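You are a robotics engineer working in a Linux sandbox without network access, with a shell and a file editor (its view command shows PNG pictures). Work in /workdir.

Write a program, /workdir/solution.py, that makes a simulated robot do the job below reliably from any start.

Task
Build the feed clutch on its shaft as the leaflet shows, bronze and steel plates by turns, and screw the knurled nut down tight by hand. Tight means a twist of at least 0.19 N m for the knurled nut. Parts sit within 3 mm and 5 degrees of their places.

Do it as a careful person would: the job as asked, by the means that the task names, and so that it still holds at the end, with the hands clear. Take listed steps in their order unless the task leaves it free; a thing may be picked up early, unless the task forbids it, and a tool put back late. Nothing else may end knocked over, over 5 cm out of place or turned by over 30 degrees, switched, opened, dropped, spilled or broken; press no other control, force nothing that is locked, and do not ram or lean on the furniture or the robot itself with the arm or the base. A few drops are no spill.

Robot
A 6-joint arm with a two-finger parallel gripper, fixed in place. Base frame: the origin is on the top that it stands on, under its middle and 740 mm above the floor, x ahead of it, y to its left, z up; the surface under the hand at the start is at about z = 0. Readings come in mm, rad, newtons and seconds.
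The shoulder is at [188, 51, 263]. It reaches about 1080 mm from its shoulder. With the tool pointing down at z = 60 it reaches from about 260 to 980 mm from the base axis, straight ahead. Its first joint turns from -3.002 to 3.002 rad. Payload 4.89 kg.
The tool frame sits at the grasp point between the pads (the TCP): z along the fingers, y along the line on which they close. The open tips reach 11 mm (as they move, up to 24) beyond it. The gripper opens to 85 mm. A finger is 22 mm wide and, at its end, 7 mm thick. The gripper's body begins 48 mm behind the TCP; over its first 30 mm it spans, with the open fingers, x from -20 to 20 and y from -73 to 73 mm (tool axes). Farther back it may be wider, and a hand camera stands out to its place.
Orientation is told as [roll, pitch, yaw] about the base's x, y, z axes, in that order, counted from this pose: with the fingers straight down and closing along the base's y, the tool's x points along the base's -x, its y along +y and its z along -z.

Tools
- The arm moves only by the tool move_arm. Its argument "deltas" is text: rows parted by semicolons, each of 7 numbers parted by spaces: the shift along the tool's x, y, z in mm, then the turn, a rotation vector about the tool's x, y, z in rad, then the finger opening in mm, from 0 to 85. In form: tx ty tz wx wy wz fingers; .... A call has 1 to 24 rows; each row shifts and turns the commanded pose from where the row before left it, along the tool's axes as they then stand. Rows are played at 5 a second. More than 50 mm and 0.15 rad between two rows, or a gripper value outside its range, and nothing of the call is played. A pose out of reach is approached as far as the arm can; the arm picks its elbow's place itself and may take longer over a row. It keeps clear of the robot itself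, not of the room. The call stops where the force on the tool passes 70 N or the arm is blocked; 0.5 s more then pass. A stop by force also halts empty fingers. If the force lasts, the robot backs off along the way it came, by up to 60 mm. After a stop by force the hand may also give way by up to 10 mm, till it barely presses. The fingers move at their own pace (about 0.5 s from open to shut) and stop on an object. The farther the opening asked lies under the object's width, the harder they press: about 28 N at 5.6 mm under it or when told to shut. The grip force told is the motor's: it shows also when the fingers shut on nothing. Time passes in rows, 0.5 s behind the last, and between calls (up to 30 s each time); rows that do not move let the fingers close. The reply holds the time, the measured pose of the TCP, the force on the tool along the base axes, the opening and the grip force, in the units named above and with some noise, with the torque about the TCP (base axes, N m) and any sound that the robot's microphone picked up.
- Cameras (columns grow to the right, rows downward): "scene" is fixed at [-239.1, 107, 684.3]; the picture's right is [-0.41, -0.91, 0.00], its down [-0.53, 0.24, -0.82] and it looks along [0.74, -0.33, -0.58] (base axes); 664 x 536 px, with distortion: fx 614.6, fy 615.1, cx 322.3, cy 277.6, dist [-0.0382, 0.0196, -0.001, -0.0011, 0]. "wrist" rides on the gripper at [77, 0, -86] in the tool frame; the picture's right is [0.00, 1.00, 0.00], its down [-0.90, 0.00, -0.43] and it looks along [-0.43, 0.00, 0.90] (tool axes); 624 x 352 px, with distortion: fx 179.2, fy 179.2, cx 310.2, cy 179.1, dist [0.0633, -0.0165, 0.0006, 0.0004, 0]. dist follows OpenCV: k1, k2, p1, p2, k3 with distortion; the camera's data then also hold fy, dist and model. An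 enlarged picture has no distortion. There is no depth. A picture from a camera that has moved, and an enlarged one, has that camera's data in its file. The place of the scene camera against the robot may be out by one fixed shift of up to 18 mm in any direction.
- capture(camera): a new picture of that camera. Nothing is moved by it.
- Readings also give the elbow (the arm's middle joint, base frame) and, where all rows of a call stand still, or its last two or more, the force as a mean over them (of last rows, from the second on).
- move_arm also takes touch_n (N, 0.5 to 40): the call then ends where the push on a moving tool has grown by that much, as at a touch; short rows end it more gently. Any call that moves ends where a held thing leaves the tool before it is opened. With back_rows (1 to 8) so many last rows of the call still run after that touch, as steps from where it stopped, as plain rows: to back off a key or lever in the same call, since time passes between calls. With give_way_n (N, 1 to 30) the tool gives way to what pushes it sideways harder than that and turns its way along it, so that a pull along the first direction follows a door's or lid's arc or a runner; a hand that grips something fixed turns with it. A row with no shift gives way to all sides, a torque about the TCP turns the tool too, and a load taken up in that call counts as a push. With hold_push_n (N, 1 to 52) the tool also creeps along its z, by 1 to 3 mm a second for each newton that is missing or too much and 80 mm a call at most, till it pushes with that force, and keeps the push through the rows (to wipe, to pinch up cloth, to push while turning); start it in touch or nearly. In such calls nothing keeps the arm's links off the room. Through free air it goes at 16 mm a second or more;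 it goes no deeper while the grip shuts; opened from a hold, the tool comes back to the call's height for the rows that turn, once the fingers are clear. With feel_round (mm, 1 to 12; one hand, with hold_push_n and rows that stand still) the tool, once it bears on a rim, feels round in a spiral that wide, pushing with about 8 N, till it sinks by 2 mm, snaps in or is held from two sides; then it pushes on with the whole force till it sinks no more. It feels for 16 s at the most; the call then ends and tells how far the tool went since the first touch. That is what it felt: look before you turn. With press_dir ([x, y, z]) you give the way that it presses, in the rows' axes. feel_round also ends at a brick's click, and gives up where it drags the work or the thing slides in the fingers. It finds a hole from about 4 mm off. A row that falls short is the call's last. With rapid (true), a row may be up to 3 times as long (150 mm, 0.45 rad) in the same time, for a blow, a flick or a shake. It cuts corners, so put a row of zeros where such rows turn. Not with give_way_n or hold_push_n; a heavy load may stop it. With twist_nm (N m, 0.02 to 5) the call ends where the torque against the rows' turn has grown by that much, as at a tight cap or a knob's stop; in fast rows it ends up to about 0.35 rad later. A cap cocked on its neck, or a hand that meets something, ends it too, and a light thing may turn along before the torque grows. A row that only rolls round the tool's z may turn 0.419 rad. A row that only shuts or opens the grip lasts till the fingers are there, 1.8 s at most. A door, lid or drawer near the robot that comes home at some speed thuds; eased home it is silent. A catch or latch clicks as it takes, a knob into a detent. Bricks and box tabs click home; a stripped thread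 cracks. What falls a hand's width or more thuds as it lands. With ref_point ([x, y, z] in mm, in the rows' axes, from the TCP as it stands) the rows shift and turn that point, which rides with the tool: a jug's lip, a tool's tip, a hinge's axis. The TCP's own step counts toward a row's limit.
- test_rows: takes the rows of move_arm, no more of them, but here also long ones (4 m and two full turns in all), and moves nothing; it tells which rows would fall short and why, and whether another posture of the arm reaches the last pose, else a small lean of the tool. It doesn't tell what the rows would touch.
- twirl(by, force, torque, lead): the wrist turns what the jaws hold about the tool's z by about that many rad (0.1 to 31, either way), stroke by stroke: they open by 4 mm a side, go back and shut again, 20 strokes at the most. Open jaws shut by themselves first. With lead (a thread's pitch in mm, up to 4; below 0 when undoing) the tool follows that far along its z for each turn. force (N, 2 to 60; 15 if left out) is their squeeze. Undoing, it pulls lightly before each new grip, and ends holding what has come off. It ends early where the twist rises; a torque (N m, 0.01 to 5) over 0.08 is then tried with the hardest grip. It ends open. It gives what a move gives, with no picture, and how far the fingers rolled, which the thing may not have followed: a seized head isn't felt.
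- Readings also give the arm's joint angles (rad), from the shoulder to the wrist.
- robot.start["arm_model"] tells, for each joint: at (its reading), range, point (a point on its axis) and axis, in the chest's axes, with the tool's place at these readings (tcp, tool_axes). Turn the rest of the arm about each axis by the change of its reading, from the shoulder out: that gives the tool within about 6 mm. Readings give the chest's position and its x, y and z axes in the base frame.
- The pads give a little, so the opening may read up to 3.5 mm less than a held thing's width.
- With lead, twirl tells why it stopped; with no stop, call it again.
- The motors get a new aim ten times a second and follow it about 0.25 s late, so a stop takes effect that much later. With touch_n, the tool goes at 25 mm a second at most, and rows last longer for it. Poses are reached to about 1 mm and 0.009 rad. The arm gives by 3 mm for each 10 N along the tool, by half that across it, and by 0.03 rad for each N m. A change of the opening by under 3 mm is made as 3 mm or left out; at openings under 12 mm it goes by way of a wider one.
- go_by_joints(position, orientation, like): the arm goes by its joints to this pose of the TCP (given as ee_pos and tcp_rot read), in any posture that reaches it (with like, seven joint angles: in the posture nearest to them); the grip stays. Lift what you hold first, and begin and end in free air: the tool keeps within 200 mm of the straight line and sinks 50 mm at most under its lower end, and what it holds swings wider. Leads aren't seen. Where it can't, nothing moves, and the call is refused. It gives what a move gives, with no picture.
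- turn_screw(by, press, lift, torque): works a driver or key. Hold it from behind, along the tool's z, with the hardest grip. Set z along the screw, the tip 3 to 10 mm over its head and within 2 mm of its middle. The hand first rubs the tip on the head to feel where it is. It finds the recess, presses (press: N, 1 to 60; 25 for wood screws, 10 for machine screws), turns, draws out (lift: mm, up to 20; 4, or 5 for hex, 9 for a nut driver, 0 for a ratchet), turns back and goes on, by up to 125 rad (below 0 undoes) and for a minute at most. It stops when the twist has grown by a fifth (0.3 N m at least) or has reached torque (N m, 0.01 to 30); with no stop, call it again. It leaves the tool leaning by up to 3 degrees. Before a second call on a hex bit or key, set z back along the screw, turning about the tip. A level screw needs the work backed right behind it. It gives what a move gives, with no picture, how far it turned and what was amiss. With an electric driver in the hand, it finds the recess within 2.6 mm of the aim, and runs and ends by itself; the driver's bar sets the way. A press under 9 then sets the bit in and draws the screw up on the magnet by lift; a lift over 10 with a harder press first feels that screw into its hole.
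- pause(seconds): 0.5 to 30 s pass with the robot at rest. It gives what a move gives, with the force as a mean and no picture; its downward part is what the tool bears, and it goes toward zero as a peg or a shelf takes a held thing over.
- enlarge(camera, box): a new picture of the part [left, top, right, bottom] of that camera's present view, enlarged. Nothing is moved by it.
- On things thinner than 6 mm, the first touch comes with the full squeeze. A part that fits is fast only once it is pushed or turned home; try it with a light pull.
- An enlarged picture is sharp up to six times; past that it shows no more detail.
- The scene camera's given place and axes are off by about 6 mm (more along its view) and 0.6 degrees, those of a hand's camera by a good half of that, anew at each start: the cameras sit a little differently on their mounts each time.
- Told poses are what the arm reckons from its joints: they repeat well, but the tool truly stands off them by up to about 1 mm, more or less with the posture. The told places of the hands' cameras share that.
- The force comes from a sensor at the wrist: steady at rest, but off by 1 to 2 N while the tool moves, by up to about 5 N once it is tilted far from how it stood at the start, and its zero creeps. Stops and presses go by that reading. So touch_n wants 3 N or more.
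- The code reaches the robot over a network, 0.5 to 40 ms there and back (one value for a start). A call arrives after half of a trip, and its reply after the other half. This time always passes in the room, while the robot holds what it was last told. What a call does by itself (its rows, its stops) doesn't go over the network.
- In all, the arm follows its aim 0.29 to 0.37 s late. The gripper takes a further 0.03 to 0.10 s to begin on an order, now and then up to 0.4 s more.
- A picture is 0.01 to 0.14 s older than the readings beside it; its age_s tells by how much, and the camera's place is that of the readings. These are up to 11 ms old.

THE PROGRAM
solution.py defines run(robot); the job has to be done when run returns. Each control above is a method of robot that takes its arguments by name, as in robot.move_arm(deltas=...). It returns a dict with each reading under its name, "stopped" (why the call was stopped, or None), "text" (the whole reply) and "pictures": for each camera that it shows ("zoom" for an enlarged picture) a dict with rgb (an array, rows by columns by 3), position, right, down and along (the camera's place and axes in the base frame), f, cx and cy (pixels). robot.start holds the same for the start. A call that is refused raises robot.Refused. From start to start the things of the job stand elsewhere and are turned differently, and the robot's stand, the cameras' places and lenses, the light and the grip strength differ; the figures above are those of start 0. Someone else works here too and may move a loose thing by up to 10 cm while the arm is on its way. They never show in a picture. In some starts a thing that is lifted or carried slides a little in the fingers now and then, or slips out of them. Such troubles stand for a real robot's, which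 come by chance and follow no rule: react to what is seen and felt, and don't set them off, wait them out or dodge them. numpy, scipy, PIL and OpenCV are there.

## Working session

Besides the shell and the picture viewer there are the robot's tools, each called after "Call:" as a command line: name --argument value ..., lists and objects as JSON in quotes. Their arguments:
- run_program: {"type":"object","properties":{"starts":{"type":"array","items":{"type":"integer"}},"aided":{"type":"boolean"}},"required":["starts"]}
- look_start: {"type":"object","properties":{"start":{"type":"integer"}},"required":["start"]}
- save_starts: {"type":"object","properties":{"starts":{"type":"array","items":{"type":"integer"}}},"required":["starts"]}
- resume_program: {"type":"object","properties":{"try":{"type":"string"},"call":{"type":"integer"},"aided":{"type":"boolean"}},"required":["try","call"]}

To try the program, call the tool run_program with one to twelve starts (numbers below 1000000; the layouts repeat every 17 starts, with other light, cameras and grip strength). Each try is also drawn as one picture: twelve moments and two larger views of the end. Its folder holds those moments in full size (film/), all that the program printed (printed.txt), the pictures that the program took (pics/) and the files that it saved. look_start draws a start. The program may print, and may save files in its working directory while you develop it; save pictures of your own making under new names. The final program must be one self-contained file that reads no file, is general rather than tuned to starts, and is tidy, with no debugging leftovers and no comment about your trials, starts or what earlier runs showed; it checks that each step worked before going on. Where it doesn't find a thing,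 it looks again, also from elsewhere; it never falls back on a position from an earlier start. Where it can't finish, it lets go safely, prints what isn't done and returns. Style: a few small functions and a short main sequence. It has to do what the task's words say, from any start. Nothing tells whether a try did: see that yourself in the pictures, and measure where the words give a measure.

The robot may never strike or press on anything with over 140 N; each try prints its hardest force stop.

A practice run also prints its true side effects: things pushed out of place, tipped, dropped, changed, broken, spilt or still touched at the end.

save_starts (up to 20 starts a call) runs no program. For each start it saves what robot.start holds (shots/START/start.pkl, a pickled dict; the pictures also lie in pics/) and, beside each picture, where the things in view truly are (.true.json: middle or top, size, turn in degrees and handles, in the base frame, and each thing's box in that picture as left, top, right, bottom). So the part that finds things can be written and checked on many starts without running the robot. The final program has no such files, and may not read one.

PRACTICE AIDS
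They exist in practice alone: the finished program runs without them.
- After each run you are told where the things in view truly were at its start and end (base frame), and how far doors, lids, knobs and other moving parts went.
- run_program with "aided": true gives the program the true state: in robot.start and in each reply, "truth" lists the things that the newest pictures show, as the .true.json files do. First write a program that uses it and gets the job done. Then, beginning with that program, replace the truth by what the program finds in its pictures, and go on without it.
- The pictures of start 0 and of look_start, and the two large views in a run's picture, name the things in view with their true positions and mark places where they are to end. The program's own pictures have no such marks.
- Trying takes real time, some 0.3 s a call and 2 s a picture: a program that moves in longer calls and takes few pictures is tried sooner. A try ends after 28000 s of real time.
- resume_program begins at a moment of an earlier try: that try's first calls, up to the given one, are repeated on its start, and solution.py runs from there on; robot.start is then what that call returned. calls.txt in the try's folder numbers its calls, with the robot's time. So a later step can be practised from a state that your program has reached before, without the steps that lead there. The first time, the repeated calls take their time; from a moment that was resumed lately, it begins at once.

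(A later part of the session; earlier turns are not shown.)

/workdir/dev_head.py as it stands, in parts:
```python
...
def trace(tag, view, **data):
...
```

```bash
cd /workdir; cat > tr.sh <<'EOF'
#!/bin/bash
# tr.sh RUN START [grep -v pattern]
grep -v "${3:- far \| near \| drum score}" /workdir/runs/$(printf %03d $1)_start$2/trace.txt | sed 's/  */ /g; s/\[ /[/g' | cut -c1-${W:-190}
EOF
chmod +x tr.sh; ./tr.sh 22 7
```

```text
229 seated score=0.78 part=steel plate [568.8 -325.1 87.3] yaw 0.5 tilt 19.5 off=[-0.68 0.12 19.23]
232 lowered short=9.27 at=None
233 pressed turn=0 short=9.17
234 pressed turn=3 short=9.07
235 pressed turn=-6 short=9.07
236 pressed turn=10 short=9.07
237 pressed turn=-14 short=9.07
238 pressed turn=7 short=9.17
241 seated score=0.80 part=steel plate [568.7 -325.6 87. ] yaw -0.2 tilt 17.6 off=[-0.79 -0.37 18.92]
245 lowered short=9.57 at=None
246 pressed turn=0 short=9.47
247 pressed turn=3 short=9.47
248 pressed turn=-6 short=9.37
249 pressed turn=10 short=9.37
250 pressed turn=-14 short=9.47
251 pressed turn=7 short=9.47
254 seated score=0.70 part=steel plate [569. -325. 86.9] yaw -0.1 tilt 18.6 off=[-0.47 0.19 18.81]
259 lowered short=9.42 at=None
260 pressed turn=0 short=9.22
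261 pressed turn=3 short=9.32
262 pressed turn=-6 short=9.22
263 pressed turn=10 short=9.32
264 pressed turn=-14 short=9.32
265 pressed turn=7 short=9.22
268 seated score=0.72 part=steel plate [569.2 -324.8 86.6] yaw 0.1 tilt 18.0 off=[-0.33 0.36 18.52]
271 lowered short=9.62 at=None
272 pressed turn=0 short=9.42
273 pressed turn=3 short=6.82
274 pressed turn=-6 short=-3.88
275 lowered short=0.12 at=None
278 seated score=0.72 part=steel plate [569. -325.2 69.3] yaw -0.0 tilt 0.3 off=[-0.5 0.01 1.18]
285 gripped gap=60.70 off=[-0.32 -0.68 0.15] lean=0.00
288 held score=0.88 part=bronze plate [568.7 -324.5 147.9] yaw -0.7 tilt 0.9 expected=[569.5 -324.6 146.8]
290 lowered short=0.29 at=[-0.6 0.56 71.7 ]
294 seated score=0.58 part=bronze plate [569.3 -325.1 71.6] yaw -0.4 tilt 0.6 off=[-0.18 0.06 0.67]
301 gripped gap=50.00 off=[-0.07 -0.12 0.2 ] lean=0.00
304 held score=0.79 part=steel plate [568.6 -323.5 146.5] yaw 60.1 tilt 0.2 expected=[569.6 -324.6 145.5]
306 lowered short=0.50 at=[-0.1 0.37 87.4 ]
310 seated score=0.73 part=steel plate [569.4 -325.1 76.4] yaw 0.7 tilt 0.1 off=[-0.06 0.11 1.96]
317 gripped gap=60.70 off=[-0.35 0.06 0.15] lean=0.00
320 held score=0.88 part=bronze plate [569.5 -324.1 147. ] yaw 88.5 tilt 0.3 expected=[569.4 -324.3 146.8]
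323 lowered short=-0.11 at=[-0.51 0.63 77.59]
327 seated score=0.76 part=bronze plate [569.1 -325.2 78.1] yaw -0.8 tilt 1.0 off=[-0.44 -0.04 0.87]
334 gripped gap=0.00 off=[-0.02 0.4 -0.45] lean=0.00
336 setback why=the fingers did not close on the pressure plate
339 seated score=0.25 part=pressure plate [569.2 -325. 77.1] yaw 0.7 tilt 18.8 off=[-0.35 0.22 -3.58]
349 survey missing=[]
356 gripped gap=50.00 off=[0.07 0.36 0.27] lean=160.00
359 put part=pressure plate [275.6 -443.8 44.2] yaw 75.2 tilt 89.8 stop=stopped in row 10: the force on the tool
361 ! move_arm t=508 F=[1.4, -1.2, -1.9] gap=62.2 the wrist leant on something, up to 67 N | hardest press of base, trunk or arm so far: 56 N | stops so far: 1, the hardest at 70 N | stopped
362 ! move_arm t=510 F=[-0.1, 0.0, -1.1] gap=84.7 the wrist leant on something, up to 9 N | hardest press of base, trunk or arm so far: 56 N | stops so far: 1, the hardest at 70 N
363 setback why=the pressure plate is no longer where it was seen
364 ! move_arm t=512 F=[0.3, -0.2, -0.7] gap=84.7 hardest press of base, trunk or arm so far: 56 N | stops so far: 1, the hardest at 70 N
365 ! move_arm t=514 F=[0.0, -0.2, -0.6] gap=84.7 hardest press of base, trunk or arm so far: 56 N | stops so far: 1, the hardest at 70 N
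366 seated score=0.26 part=pressure plate [569.7 -325.1 77. ] yaw 1.7 tilt 19.3 off=[0.22 0.12 -3.67]
367 ! move_arm t=520 F=[0.2, 0.0, -0.3] gap=84.7 hardest press of base, trunk or arm so far: 56 N | stops so far: 1, the hardest at 70 N
371 ! move_arm t=523 F=[-0.1, -0.1, -0.7] gap=84.7 hardest press of base, trunk or arm so far: 56 N | stops so far: 1, the hardest at 70 N
377 ! move_arm t=526 F=[-0.4, 0.0, -0.9] gap=84.7 hardest press of base, trunk or arm so far: 56 N | stops so far: 1, the hardest at 70 N
380 ! move_arm t=528 F=[0.1, -0.3, -0.4] gap=84.7 hardest press of base, trunk or arm so far: 56 N | stops so far: 1, the hardest at 70 N
383 ! move_arm t=530 F=[0.2, -0.1, -0.8] gap=84.7 hardest press of base, trunk or arm so far: 56 N | stops so far: 1, the hardest at 70 N
386 ! move_arm t=533 F=[0.0, -0.2, -0.9] gap=84.7 hardest press of base, trunk or arm so far: 56 N | stops so far: 1, the hardest at 70 N
389 ! move_arm t=535 F=[0.4, 0.0, -1.1] gap=84.7 hardest press of base, trunk or arm so far: 56 N | stops so far: 1, the hardest at 70 N
393 ! move_arm t=538 F=[0.9, 0.1, -0.5] gap=84.7 hardest press of base, trunk or arm so far: 56 N | stops so far: 1, the hardest at 70 N
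396 ! move_arm t=540 F=[0.3, 0.0, -0.8] gap=84.7 hardest press of base, trunk or arm so far: 56 N | stops so far: 1, the hardest at 70 N
399 ! move_arm t=544 F=[0.2, -0.1, -0.6] gap=84.7 hardest press of base, trunk or arm so far: 56 N | stops so far: 1, the hardest at 70 N
402 ! move_arm t=546 F=[0.3, -0.2, -0.9] gap=84.7 hardest press of base, trunk or arm so far: 56 N | stops so far: 1, the hardest at 70 N
405 ! move_arm t=548 F=[-0.2, 0.3, -0.6] gap=84.7 hardest press of base, trunk or arm so far: 56 N | stops so far: 1, the hardest at 70 N
407 survey missing=['pressure plate']
407 setback why=the pressure plate is nowhere to be seen
408 ! move_arm t=550 F=[-0.1, -0.1, -0.7] gap=84.7 hardest press of base, trunk or arm so far: 56 N | stops so far: 1, the hardest at 70 N
409 ! move_arm t=552 F=[0.6, 0.2, -0.6] gap=84.7 hardest press of base, trunk or arm so far: 56 N | stops so far: 1, the hardest at 70 N
410 seated score=0.21 part=pressure plate [569.3 -325.3 87.2] yaw 0.1 tilt 15.6 off=[-0.2 -0.15 6.45]
411 ! move_arm t=557 F=[0.6, 0.0, -0.4] gap=84.7 hardest press of base, trunk or arm so far: 56 N | stops so far: 1, the hardest at 70 N
415 ! move_arm t=560 F=[0.2, -0.2, -0.7] gap=84.7 hardest press of base, trunk or arm so far: 56 N | stops so far: 1, the hardest at 70 N
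421 ! move_arm t=564 F=[0.3, -0.1, -0.5] gap=84.7 hardest press of base, trunk or arm so far: 56 N | stops so far: 1, the hardest at 70 N
424 ! move_arm t=565 F=[0.2, -0.2, -0.5] gap=84.7 hardest press of base, trunk or arm so far: 56 N | stops so far: 1, the hardest at 70 N
427 ! move_arm t=567 F=[0.0, -0.2, -0.3] gap=84.7 hardest press of base, trunk or arm so far: 56 N | stops so far: 1, the hardest at 70 N
430 ! move_arm t=570 F=[0.6, 0.4, -0.6] gap=84.7 hardest press of base, trunk or arm so far: 56 N | stops so far: 1, the hardest at 70 N
433 ! move_arm t=572 F=[0.5, -0.1, -0.8] gap=84.7 hardest press of base, trunk or arm so far: 56 N | stops so far: 1, the hardest at 70 N
436 ! move_arm t=574 F=[0.4, -0.3, -0.8] gap=84.7 hardest press of base, trunk or arm so far: 56 N | stops so far: 1, the hardest at 70 N
439 ! move_arm t=577 F=[-0.1, 0.4, -0.6] gap=84.7 hardest press of base, trunk or arm so far: 56 N | stops so far: 1, the hardest at 70 N
442 ! move_arm t=580 F=[-0.2, 0.1, -1.0] gap=84.7 hardest press of base, trunk or arm so far: 56 N | stops so far: 1, the hardest at 70 N
445 ! move_arm t=583 F=[0.7, 0.0, -0.5] gap=84.7 hardest press of base, trunk or arm so far: 56 N | stops so far: 1, the hardest at 70 N
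448 ! move_arm t=585 F=[0.1, 0.3, -0.6] gap=84.7 hardest press of base, trunk or arm so far: 56 N | stops so far: 1, the hardest at 70 N
450 survey missing=['pressure plate']
450 setback why=the pressure plate is nowhere to be seen
451 ! move_arm t=587 F=[0.5, 0.1, -0.5] gap=84.7 hardest press of base, trunk or arm so far: 56 N | stops so far: 1, the hardest at 70 N
452 ! move_arm t=589 F=[0.7, 0.2, -0.7] gap=84.7 hardest press of base, trunk or arm so far: 56 N | stops so far: 1, the hardest at 70 N
453 seated score=0.14 part=pressure plate [569.5 -325.2 82. ] yaw -0.3 tilt 0.1 off=[0.02 0. 1.28]
454 ! move_arm t=595 F=[0.4, 0.2, -0.8] gap=84.7 hardest press of base, trunk or arm so far: 56 N | stops so far: 1, the hardest at 70 N
458 ! move_arm t=598 F=[-0.2, -0.3, -0.6] gap=84.7 hardest press of base, trunk or arm so far: 56 N | stops so far: 1, the hardest at 70 N
464 ! move_arm t=602 F=[0.0, -0.1, 0.0] gap=84.7 hardest press of base, trunk or arm so far: 56 N | stops so far: 1, the hardest at 70 N
467 ! move_arm t=604 F=[0.2, 0.1, -0.7] gap=84.7 hardest press of base, trunk or arm so far: 56 N | stops so far: 1, the hardest at 70 N
470 ! move_arm t=606 F=[0.4, 0.0, -0.3] gap=84.7 hardest press of base, trunk or arm so far: 56 N | stops so far: 1, the hardest at 70 N
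473 ! move_arm t=609 F=[0.2, -0.3, -0.5] gap=84.7 hardest press of base, trunk or arm so far: 56 N | stops so far: 1, the hardest at 70 N
476 ! move_arm t=611 F=[0.7, -0.1, -0.2] gap=84.7 hardest press of base, trunk or arm so far: 56 N | stops so far: 1, the hardest at 70 N
481 ! move_arm t=615 F=[0.8, 0.3, -0.2] gap=84.7 hardest press of base, trunk or arm so far: 56 N | stops so far: 1, the hardest at 70 N
484 ! move_arm t=618 F=[0.3, 0.3, -0.6] gap=84.7 hardest press of base, trunk or arm so far: 56 N | stops so far: 1, the hardest at 70 N
487 ! move_arm t=620 F=[-0.2, 0.2, -0.8] gap=84.7 hardest press of base, trunk or arm so far: 56 N | stops so far: 1, the hardest at 70 N
490 ! move_arm t=623 F=[0.4, 0.4, -0.9] gap=84.7 hardest press of base, trunk or arm so far: 56 N | stops so far: 1, the hardest at 70 N
493 ! move_arm t=625 F=[0.0, -0.2, -0.7] gap=84.7 hardest press of base, trunk or arm so far: 56 N | stops so far: 1, the hardest at 70 N
495 survey missing=['pressure plate']
495 setback why=the pressure plate is nowhere to be seen
496 ! move_arm t=627 F=[0.4, 0.1, -1.0] gap=84.7 hardest press of base, trunk or arm so far: 56 N | stops so far: 1, the hardest at 70 N
497 ! move_arm t=629 F=[1.0, 0.4, -0.3] gap=84.7 hardest press of base, trunk or arm so far: 56 N | stops so far: 1, the hardest at 70 N
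498 seated score=0.13 part=pressure plate [569.5 -325.2 81.5] yaw -0.5 tilt 0.2 off=[-0.02 0.01 0.78]
499 ! move_arm t=635 F=[0.6, 0.3, -0.9] gap=84.7 hardest press of base, trunk or arm so far: 56 N | stops so far: 1, the hardest at 70 N
503 ! move_arm t=638 F=[0.1, 0.0, -1.1] gap=84.7 hardest press of base, trunk or arm so far: 56 N | stops so far: 1, the hardest at 70 N
509 ! move_arm t=643 F=[-0.2, -0.1, -0.8] gap=84.7 hardest press of base, trunk or arm so far: 56 N | stops so far: 1, the hardest at 70 N
512 ! move_arm t=644 F=[0.0, 0.1, -0.3] gap=84.7 hardest press of base, trunk or arm so far: 56 N | stops so far: 1, the hardest at 70 N
515 ! move_arm t=646 F=[0.3, 0.2, -0.8] gap=84.7 hardest press of base, trunk or arm so far: 56 N | stops so far: 1, the hardest at 70 N
518 ! move_arm t=649 F=[0.6, 0.3, -0.4] gap=84.7 hardest press of base, trunk or arm so far: 56 N | stops so far: 1, the hardest at 70 N
521 ! move_arm t=652 F=[0.2, -0.2, -0.3] gap=84.7 hardest press of base, trunk or arm so far: 56 N | stops so far: 1, the hardest at 70 N
525 ! move_arm t=654 F=[0.5, -0.4, -0.7] gap=84.7 hardest press of base, trunk or arm so far: 56 N | stops so far: 1, the hardest at 70 N
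528 ! move_arm t=657 F=[0.5, 0.0, -1.0] gap=84.7 hardest press of base, trunk or arm so far: 56 N | stops so far: 1, the hardest at 70 N
531 ! move_arm t=660 F=[0.2, 0.1, -0.7] gap=84.7 hardest press of base, trunk or arm so far: 56 N | stops so far: 1, the hardest at 70 N
534 ! move_arm t=663 F=[0.1, 0.0, -1.3] gap=84.7 hardest press of base, trunk or arm so far: 56 N | stops so far: 1, the hardest at 70 N
537 ! move_arm t=665 F=[0.2, 0.1, -0.9] gap=84.7 hardest press of base, trunk or arm so far: 56 N | stops so far: 1, the hardest at 70 N
539 survey missing=['pressure plate']
539 setback why=the pressure plate is nowhere to be seen
540 ! move_arm t=667 F=[0.0, 0.2, -0.8] gap=84.7 hardest press of base, trunk or arm so far: 56 N | stops so far: 1, the hardest at 70 N
541 ! move_arm t=667 F=[0.1, 0.2, -0.7] gap=84.7 hardest press of base, trunk or arm so far: 56 N | stops so far: 1, the hardest at 70 N
cpu 63
```

```bash
cd /workdir && ls && wc -l src/* dev_head.py && cat dev_head.py build.sh resume.py tr.sh
```

```text
__pycache__
build.sh
dev.py
dev_head.py
devtools.py
dims.py
lib.py
m_probe.py
m_survey.py
m_try.py
m_x.py
mont.py
my
pics
resume.py
runs
shots
show.py
solution.py
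src
start0
t1.py
t10.py
t11.py
t12.py
t13.py
t14.py
t15.py
t16.py
t17.py
t18.py
t19.py
t2.py
t20.py
t21.py
t22.py
t3.py
t4.py
t5.py
t6.py
t7.py
t8.py
t9.py
tr.sh
   92 src/a_geometry.py
  182 src/b_shapes.py
  146 src/c_vision.py
  267 src/d_arm.py
  103 src/e_plan.py
  127 src/f_bench.py
  141 src/g_survey.py
  143 src/h_handling.py
  193 src/i_mounting.py
   58 src/j_main.py
   80 dev_head.py
 1532 total


import pickle, time, traceback, base64, types
LOG = []
RESUME = None
np.set_printoptions(suppress=True, precision=2, linewidth=200)
KINDS = {k.name: k for k in ORDER}
def slim(v):
    return None if v is None else dict(rgb=cv2.imencode('.jpg', v.rgb.astype(np.uint8), [1, 97])[1], told=v.told, camera=v.camera, f=v.focal, c=v.centre, tool=v.tool, gap=v.gap)
def plain(x):
    if isinstance(x, Part): return (x.kind.name, x.frame.copy())
    if isinstance(x, Exception): return str(x)
    if isinstance(x, dict): return {getattr(k, 'name', k): plain(v) for k, v in x.items()}
    if isinstance(x, (list, tuple)): return [plain(v) for v in x]
    return x
def freeze(x):
    if isinstance(x, Part): return ('Part', x.kind.name, x.frame.copy())
    if isinstance(x, Block): return ('Block', x.frame, x.half, x.rounding, x.margin)
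    if isinstance(x, list): return [freeze(v) for v in x]
    return x
def thaw(x):
    if isinstance(x, tuple) and x and isinstance(x[0], str): return Part(KINDS[x[1]], x[2]) if x[0] == 'Part' else Block(*x[1:])
    if isinstance(x, list): return [thaw(v) for v in x]
    return x
STATE = {}
def snapshot():
    arm, bench = STATE['arm'], STATE['bench']
    a = {k: freeze(v) for k, v in vars(arm).items() if k not in ('robot', 'lens')}
    a['lens'] = dict(f=arm.lens['f'], cx=arm.lens['cx'], cy=arm.lens['cy'], shape=arm.lens['rgb'].shape)
    return dict(arm=a, bench={k: freeze(v) for k, v in vars(bench).items()}, calls=STATE['calls'])
def trace(tag, view, **data):
    if data.pop('state', False): LOG.append(('state', None, snapshot(), STATE['calls']))
    LOG.append((tag, slim(view), plain(data), STATE['calls']))
    if tag in ('wide', 'fit', 'cal'): return
    def show(v):
        if isinstance(v, Part): return '%s %s yaw %.1f tilt %.1f' % (v.kind.name, v.frame[:3, 3].round(1), yaw_of(v.frame) / DEG, tilt_of(v.frame) / DEG)
        if isinstance(v, np.ndarray) and v.shape == (4, 4): return '%s' % v[:3, 3].round(1)
        if isinstance(v, (float, np.floating)): return '%.2f' % v
        return str(v)
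    STATE['out'].write('%d %s %s\n' % (STATE['calls'], tag, ' '.join('%s=%s' % (k, show(v)) for k, v in data.items()))); STATE['out'].flush()
def trace_step(arm, bench):
    LOG.append(('state', None, snapshot(), STATE['calls']))
def instrument(robot):
    STATE.update(calls=0, out=open('trace.txt', 'w'))
    orig = Arm.picture
    def pic(self, *a):
        v = orig(self, *a); v.tool = self.tool.copy(); v.gap = self.gap; return v
    Arm.picture = pic
    for name in ('move_arm', 'enlarge', 'twirl', 'pause', 'test_rows', 'capture'):
        def wrap(f, name=name):
            def g(**k):
                r = f(**k); STATE['calls'] += 1; STATE['reply'] = r
                extra = [l for l in r['text'].split('\n') if not l.startswith(('t:', 'ee_pos', 'tcp_rot', 'joint', 'elbow', 'chest', 'finger_', 'contact_force', 'mean force', 'ft_torque'))]
                extra = [l for l in extra if l and 'changed by as much as was asked' not in l]
                if name != 'enlarge' and extra:
                    STATE['out'].write('%d   ! %s t=%.0f F=%s gap=%s %s\n' % (STATE['calls'], name, r['t'], r['contact_force'], r['finger_gap'], ' | '.join(extra)))
                return r
            return g
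        setattr(robot, name, wrap(getattr(robot, name)))
def trace_begin(robot, arm, bench):
    STATE.update(arm=arm, bench=bench)
    if RESUME:
        for k, v in RESUME['arm'].items():
            if k != 'lens': setattr(arm, k, thaw(v))
        for k, v in RESUME['bench'].items(): setattr(bench, k, thaw(v))
        STATE['calls'] = RESUME['calls']
    return arm, bench
real_run = run
def experiment(robot): real_run(robot)
def run(robot):
    instrument(robot)
    if RESUME:
        lens = dict(RESUME['arm']['lens']); lens['rgb'] = np.zeros(lens['shape'], np.uint8)
        robot.start['pictures'] = dict(wrist=lens)
    try:
        experiment(robot)
    except BaseException:
        traceback.print_exc()
    STATE['out'].write('cpu %.0f\n' % time.process_time()); STATE['out'].flush()
    pickle.dump(LOG, open('log.pkl', 'wb'))
#!/bin/bash
# build.sh main.py -> solution.py
cd /workdir; cat src/[a-y]_*.py "$@" > solution.py; python3 -m py_compile solution.py
import sys,glob,pickle,base64,os
run,call=int(sys.argv[1]),int(sys.argv[2]); d=glob.glob(f'runs/{run:03d}_start{sys.argv[3] if len(sys.argv)>3 and sys.argv[3].isdigit() else "*"}')[0]
S=[x for t,_,x,c in pickle.load(open(d+'/log.pkl','rb')) if t=='state' and c<=call][-1]
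open('my/resume_tail.py','w').write('RESUME = pickle.loads(base64.b64decode(%r))\n'%base64.b64encode(pickle.dumps(S)))
os.system('./build.sh dev_head.py my/resume_tail.py '+' '.join(a for a in sys.argv[3:] if a.endswith('.py')))
print(d,'call',S['calls'],'stack',len(S['bench']['stack']),'held',S['arm']['held'] and S['arm']['held'][1])
#!/bin/bash
# tr.sh RUN START [grep -v pattern]
grep -v "${3:- far \| near \| drum score}" /workdir/runs/$(printf %03d $1)_start$2/trace.txt | sed 's/  */ /g; s/\[ /[/g' | cut -c1-${W:-190}
```

```bash
cd /workdir && cat src/a_*.py src/b_*.py
```

```text
"""Builds the feed clutch on its shaft and screws the knurled nut down tight.

Every part is found with the wrist camera by fitting its edges, measured again
in the fingers, threaded on the shaft under a force limit and checked on its
seat. Lengths are in mm, angles in rad, poses are 4x4 matrices in the base frame.
"""
from collections import Counter
from dataclasses import dataclass
from itertools import product

import cv2
import numpy as np
from numpy.linalg import inv, norm
from scipy.optimize import least_squares
from scipy.spatial.transform import Rotation

cv2.setNumThreads(1)

DEG = np.pi / 180
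UP = np.array([0.0, 0.0, 1.0])


class Setback(Exception):
    """A step did not work and may be tried again."""


# ------------------------------------------------------------------ geometry

def pose(place=(0, 0, 0), turn=(0, 0, 0)):
    matrix = np.eye(4)
    matrix[:3, :3] = cv2.Rodrigues(np.array(turn, float))[0]
    matrix[:3, 3] = place
    return matrix


def spin(angle):
    return pose(turn=(0, 0, angle))


def raised(frame, height):
    return pose((0, 0, height)) @ frame


def carry(frame, points):
    return np.asarray(points) @ frame[:3, :3].T + frame[:3, 3]


def turn_of(frame):
    return Rotation.from_matrix(frame[:3, :3]).as_rotvec()


def tilt_of(frame):
    return np.arccos(np.clip(frame[2, 2], -1, 1))


def yaw_of(frame):
    return np.arctan2(frame[1, 0] - frame[0, 1], frame[0, 0] + frame[1, 1])


def upright(frame):
    return pose(frame[:3, 3], (0, 0, yaw_of(frame)))


def nudged(frame, change):
    """The frame shifted, and turned about its own origin, in the outer axes."""
    return pose(frame[:3, 3] + change[:3], change[3:]) @ pose(-frame[:3, 3]) @ frame


def offset(frame, origin):
    """The shift and the turn by which the origin has to be nudged to become the frame."""
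    return np.r_[frame[:3, 3] - origin[:3, 3], turn_of(frame @ inv(origin))]


def at_height(frames, z):
    frames = frames.copy()
    frames[..., 2, 3] = z
    return frames


def unit(vectors):
    return vectors / np.maximum(norm(vectors, axis=-1, keepdims=True), 1e-9)


def apart(a, b):
    """The level distance between two points."""
    return norm((a - b)[..., :2], axis=-1)


def heading(angle):
    return np.array([np.cos(angle), np.sin(angle), 0.0])


# -------------------------------------------------------------------- shapes

def arc(radius, start, end):
    angles = np.linspace(start, end, int(abs(end - start) / (6 * DEG)) + 2)
    return radius * np.stack([np.cos(angles), np.sin(angles)], 1)


def circle(radius):
    return arc(radius, 0, 2 * np.pi)[:-1]


def rotated(outline, angle):
    return outline @ spin(angle)[:2, :2].T


def toothed(radius, tip, width, count):
    half, pitch = np.arcsin(width / 2 / radius), 2 * np.pi / count
    piece = np.vstack([[(tip, -width / 2), (tip, width / 2)], arc(radius, half, pitch - half)])
    return np.vstack([rotated(piece, i * pitch) for i in range(count)])


def flatted(radius, across):
    half = np.arccos(across / 2 / radius)
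    return np.vstack([arc(radius, half, np.pi - half), arc(radius, np.pi + half, 2 * np.pi - half)])


def sector(inner, outer, start, end):
    return np.vstack([arc(outer, start, end), arc(inner, end, start)])


def oblong(length, width, corner):
    middles = [(1, 1), (-1, 1), (-1, -1), (1, -1)] * np.array([length / 2 - corner, width / 2 - corner])
    return np.vstack([m + arc(corner, i * np.pi / 2, (i + 1) * np.pi / 2)[::3] for i, m in enumerate(middles)])


class Shape:
    """A solid made of upright prisms, each given as (foot, top, outline[, hole]).

    Rounded or bevelled ends are left off, by the same height at the foot and at the top.
    """

    CELL = 0.5

    def __init__(self, *prisms, creases=True):
        self.creases = creases
        self.height = max(prism[1] for prism in prisms) + min(prism[0] for prism in prisms)
        self.radius = max(norm(prism[2], axis=1).max() for prism in prisms)
        self.corner = np.array([-self.radius, -self.radius, 0.0]) - 2 * self.CELL
        side = int(2 * self.radius / self.CELL) + 5
        self.solid = np.zeros((side, side, int(self.height / self.CELL) + 5), bool)
        self.walls = []
        for foot, top, outline, *hole in prisms:
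            face = np.zeros((side, side), np.uint8)
            loops = [((loop - self.corner[:2]) / self.CELL)[:, ::-1] for loop in (outline, *hole)]
            cv2.fillPoly(face, [np.int32(loop * 16) for loop in loops], 1, shift=4)
            core = cv2.erode(face, np.ones((3, 3))) > 0
            self.solid[core, int(foot / self.CELL) + 3:int(top / self.CELL) + 2] = True
            self.walls += [(foot, top, *self._spread(loop)) for loop in (outline, *(h[::-1] for h in hole))]
        self.rims = np.vstack([np.c_[xy, np.full(len(xy), z)] for *heights, xy, _ in self.walls for z in heights])
        cells = np.argwhere(self.solid)
        self.body = self.corner + self.CELL * cells[::len(cells) // 300]
        self.ends = [(self._wall_ends(xy, normal, top + 1), self._wall_ends(xy, normal, foot - 1))
                     for foot, top, xy, normal in self.walls]

    @staticmethod
    def _spread(loop):
        """Evenly spaced points round a loop, and the outward normal at each."""
        closed = np.vstack([loop, loop[:1]])
        sides = np.diff(closed, axis=0)
        run = np.r_[0, np.cumsum(norm(sides, axis=1))]
        count = int(np.clip(run[-1] / 1.3, 30, 140))
        at = (np.arange(count) + 0.5) * run[-1] / count
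        points = np.stack([np.interp(at, run, closed[:, i]) for i in (0, 1)], 1)
        return points, unit(sides[np.searchsorted(run, at) - 1]) @ [[0, -1], [1, 0]]

    def _wall_ends(self, xy, normal, z):
        """Where a wall does not simply go on as the wall of the prism at height z."""
        within, beyond = (self.contains(np.c_[xy + d * normal, np.full(len(xy), z)]) for d in (-1.3, 0.6))
        return ~within | beyond

    def contains(self, points):
        cells = np.clip((points - self.corner) / self.CELL + 0.5, 0, np.array(self.solid.shape) - 1).astype(int)
        return self.solid[cells[..., 0], cells[..., 1], cells[..., 2]]

    def edges(self, eye):
        """Points on the edges that face an eye in the shape's frame, and their directions."""
        points, along = [], []
        for (foot, top, xy, normal), ends in zip(self.walls, self.ends):
            facing = ((eye[:2] - xy) * normal).sum(1) > 0
            tangent = np.c_[-normal[:, 1], normal[:, 0], np.zeros(len(xy))]
            for z, open_face, real in zip((top, foot), (eye[2] > top, eye[2] < foot), ends):
                shown = real & ((facing | open_face) if self.creases else (facing != open_face))
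                points.append(np.c_[xy[shown], np.full(shown.sum(), z)])
                along.append(tangent[shown])
            flanks = np.where(facing[:, None], xy, np.roll(xy, 1, 0))[facing != np.roll(facing, 1)]
            for flank, z in product(flanks, np.arange(foot + 2, top - 1, 2.0)):
                points.append([[*flank, z]])
                along.append([UP])
        return np.vstack(points), np.vstack(along)


SHAFT_SEAT, THREAD_TOP, SHAFT_TOP = 34.0, 130.5, 134.0
DOUBLE_D = flatted(8.3, 13.7)
RING = Shape((0.6, 3.4, circle(16.92), circle(8.25)), creases=False)
DRUM = Shape((0, 10, circle(29), circle(8.3)),
             *[(foot, top, rotated(wall, i * np.pi / 2)) for i in range(4) for foot, top, wall in
               [(10, 44.5, sector(26.3, 30.9, 20 * DEG, 70 * DEG)), (44.5, 47, sector(28.4, 30.9, 24 * DEG, 66 * DEG))]])
HUB = Shape((0, 4, circle(25)), (4, 37.5, toothed(12, 15, 5, 6), DOUBLE_D), (37.5, 42, circle(12), DOUBLE_D))
BRONZE = Shape((0.35, 3.15, toothed(25.8, 30.5, 15.2, 4), circle(16)))
STEEL = Shape((0.35, 2.45, circle(25), toothed(12.5, 15.7, 6.3, 6)))
PRESSURE = Shape((0, 10.1, circle(24.6), circle(8.3)), (10.1, 13, circle(22), circle(8.3)))
SPRING = Shape((2.2, 20.8, circle(15.8), circle(9.4)), creases=False)
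COLLAR = Shape((0.65, 4.35, circle(16.92), circle(6.2)), creases=False)
NUT = Shape((0, 14, circle(17.9), circle(6.2)))
STAND = Shape((0, 12, oblong(120, 84, 6)), (12, 26, circle(22)), (26, 29, circle(10)), (29, 32, circle(12)),
              *[(12, 13.5, circle(7.2) + xy) for xy in product((-48, 48), (-30, 30))],
              (32, 112, flatted(8, 13)), (112, THREAD_TOP, circle(5.6)), (THREAD_TOP, SHAFT_TOP, circle(4.9)))
BOARD = Shape((0, 14, oblong(280, 260, 6)))


def shades(rgb):
    """Lightness, red over green and green over blue, all as logarithms."""
    red, green, blue = np.moveaxis(np.log(rgb + 8), -1, 0)
    return np.stack([(red + green + blue) / 3, red - green, green - blue], -1)


def likeness(colours, tint, spread):
    return np.exp(-(((colours[..., 1:] - tint) / spread) ** 2).sum(-1)).astype(np.float32)


@dataclass(eq=False)
class Kind:
    """What is known of one kind of part beforehand."""
    name: str
    shape: Shape
    rise: float                      # how much higher the next part sits
    width: float                     # between the fingers
    grips: tuple                     # (height of the grip on the part, length of finger beyond it), best first
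    lean: float = 1.0                # degrees that the hand may lean while it sets the part on the shaft
    ways: range = range(0, 360, 15)  # directions in which the fingers may close on it
    folds: int = 0                   # it looks the same so many times in a turn; 0 if round
    reversible: bool = True          # it may go on either way up
    tint: tuple = (0.03, 0.03)       # red over green and green over blue, against the grey bench
    light: tuple = (-0.3, 9)         # range of its lightness, likewise
    plain: float = 0.4               # how plainly it shows on what it lies on, at the least

    def suits(self, colours, shadow=0.0):
        """How well these shades agree with the kind's own, from 0 to 1."""
        lit = (colours[..., 0] > self.light[0] - shadow) & (colours[..., 0] < self.light[1])
        return lit * likeness(colours, self.tint, 0.14 + 0.2 * self.tint[1] ** 2)


THRUST_RING = Kind("thrust ring", RING, 4, 34, ((2, 4), (2, 1.4)), 40, tint=(0.23, 0.73), light=(-0.7, 9))
CLUTCH_DRUM = Kind("clutch drum", DRUM, 10, 61, ((36, 10), (40, 7)), 40, range(45, 360, 90), 4, False,
                   light=(-9, -0.35))
SPLINED_HUB = Kind("splined hub", HUB, 4, 30, ((31, 6),), 40, range(0, 360, 30), 2, False, plain=0.22)
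BRONZE_PLATE = Kind("bronze plate", BRONZE, 3.5, 61, ((1.75, 3.75), (1.75, 1.2)), 25, range(0, 360, 90), 4,
                    tint=(0.44, 0.67), light=(-0.7, 9))
STEEL_PLATE = Kind("steel plate", STEEL, 2.8, 50, ((1.4, 2.0), (1.4, 0.9)), folds=6, plain=0.3)
PRESSURE_PLATE = Kind("pressure plate", PRESSURE, 13, 49, ((7, 3),), reversible=False, light=(-9, -0.2), plain=0.45)
CLUTCH_SPRING = Kind("clutch spring", SPRING, 23, 31, ((13, 8), (16, 6), (19, 4)), 40,
                     tint=(0.23, 1.12), light=(-1.2, 9), plain=0.25)
SPRING_COLLAR = Kind("spring collar", COLLAR, 5, 34, ((2.5, 2.5), (2.5, 1.8)), plain=0.45)
KNURLED_NUT = Kind("knurled nut", NUT, 14, 35, ((7, 4.5), (10, 3.5), (11.5, 2)), light=(-9, -0.2))
ORDER = [THRUST_RING, CLUTCH_DRUM, SPLINED_HUB, *[BRONZE_PLATE, STEEL_PLATE] * 4, BRONZE_PLATE,
         PRESSURE_PLATE, CLUTCH_SPRING, SPRING_COLLAR, KNURLED_NUT]


@dataclass(eq=False)
class Part:
    kind: Kind
    frame: np.ndarray

    @property
    def middle(self):
        return carry(self.frame, UP * self.kind.shape.height / 2)

    def block(self, margin=3.0):
        return post(self.frame, self.kind.shape.radius, self.kind.shape.height, margin)

    def hides(self, points):
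        return self.kind.shape.contains(carry(inv(self.frame), points))
```

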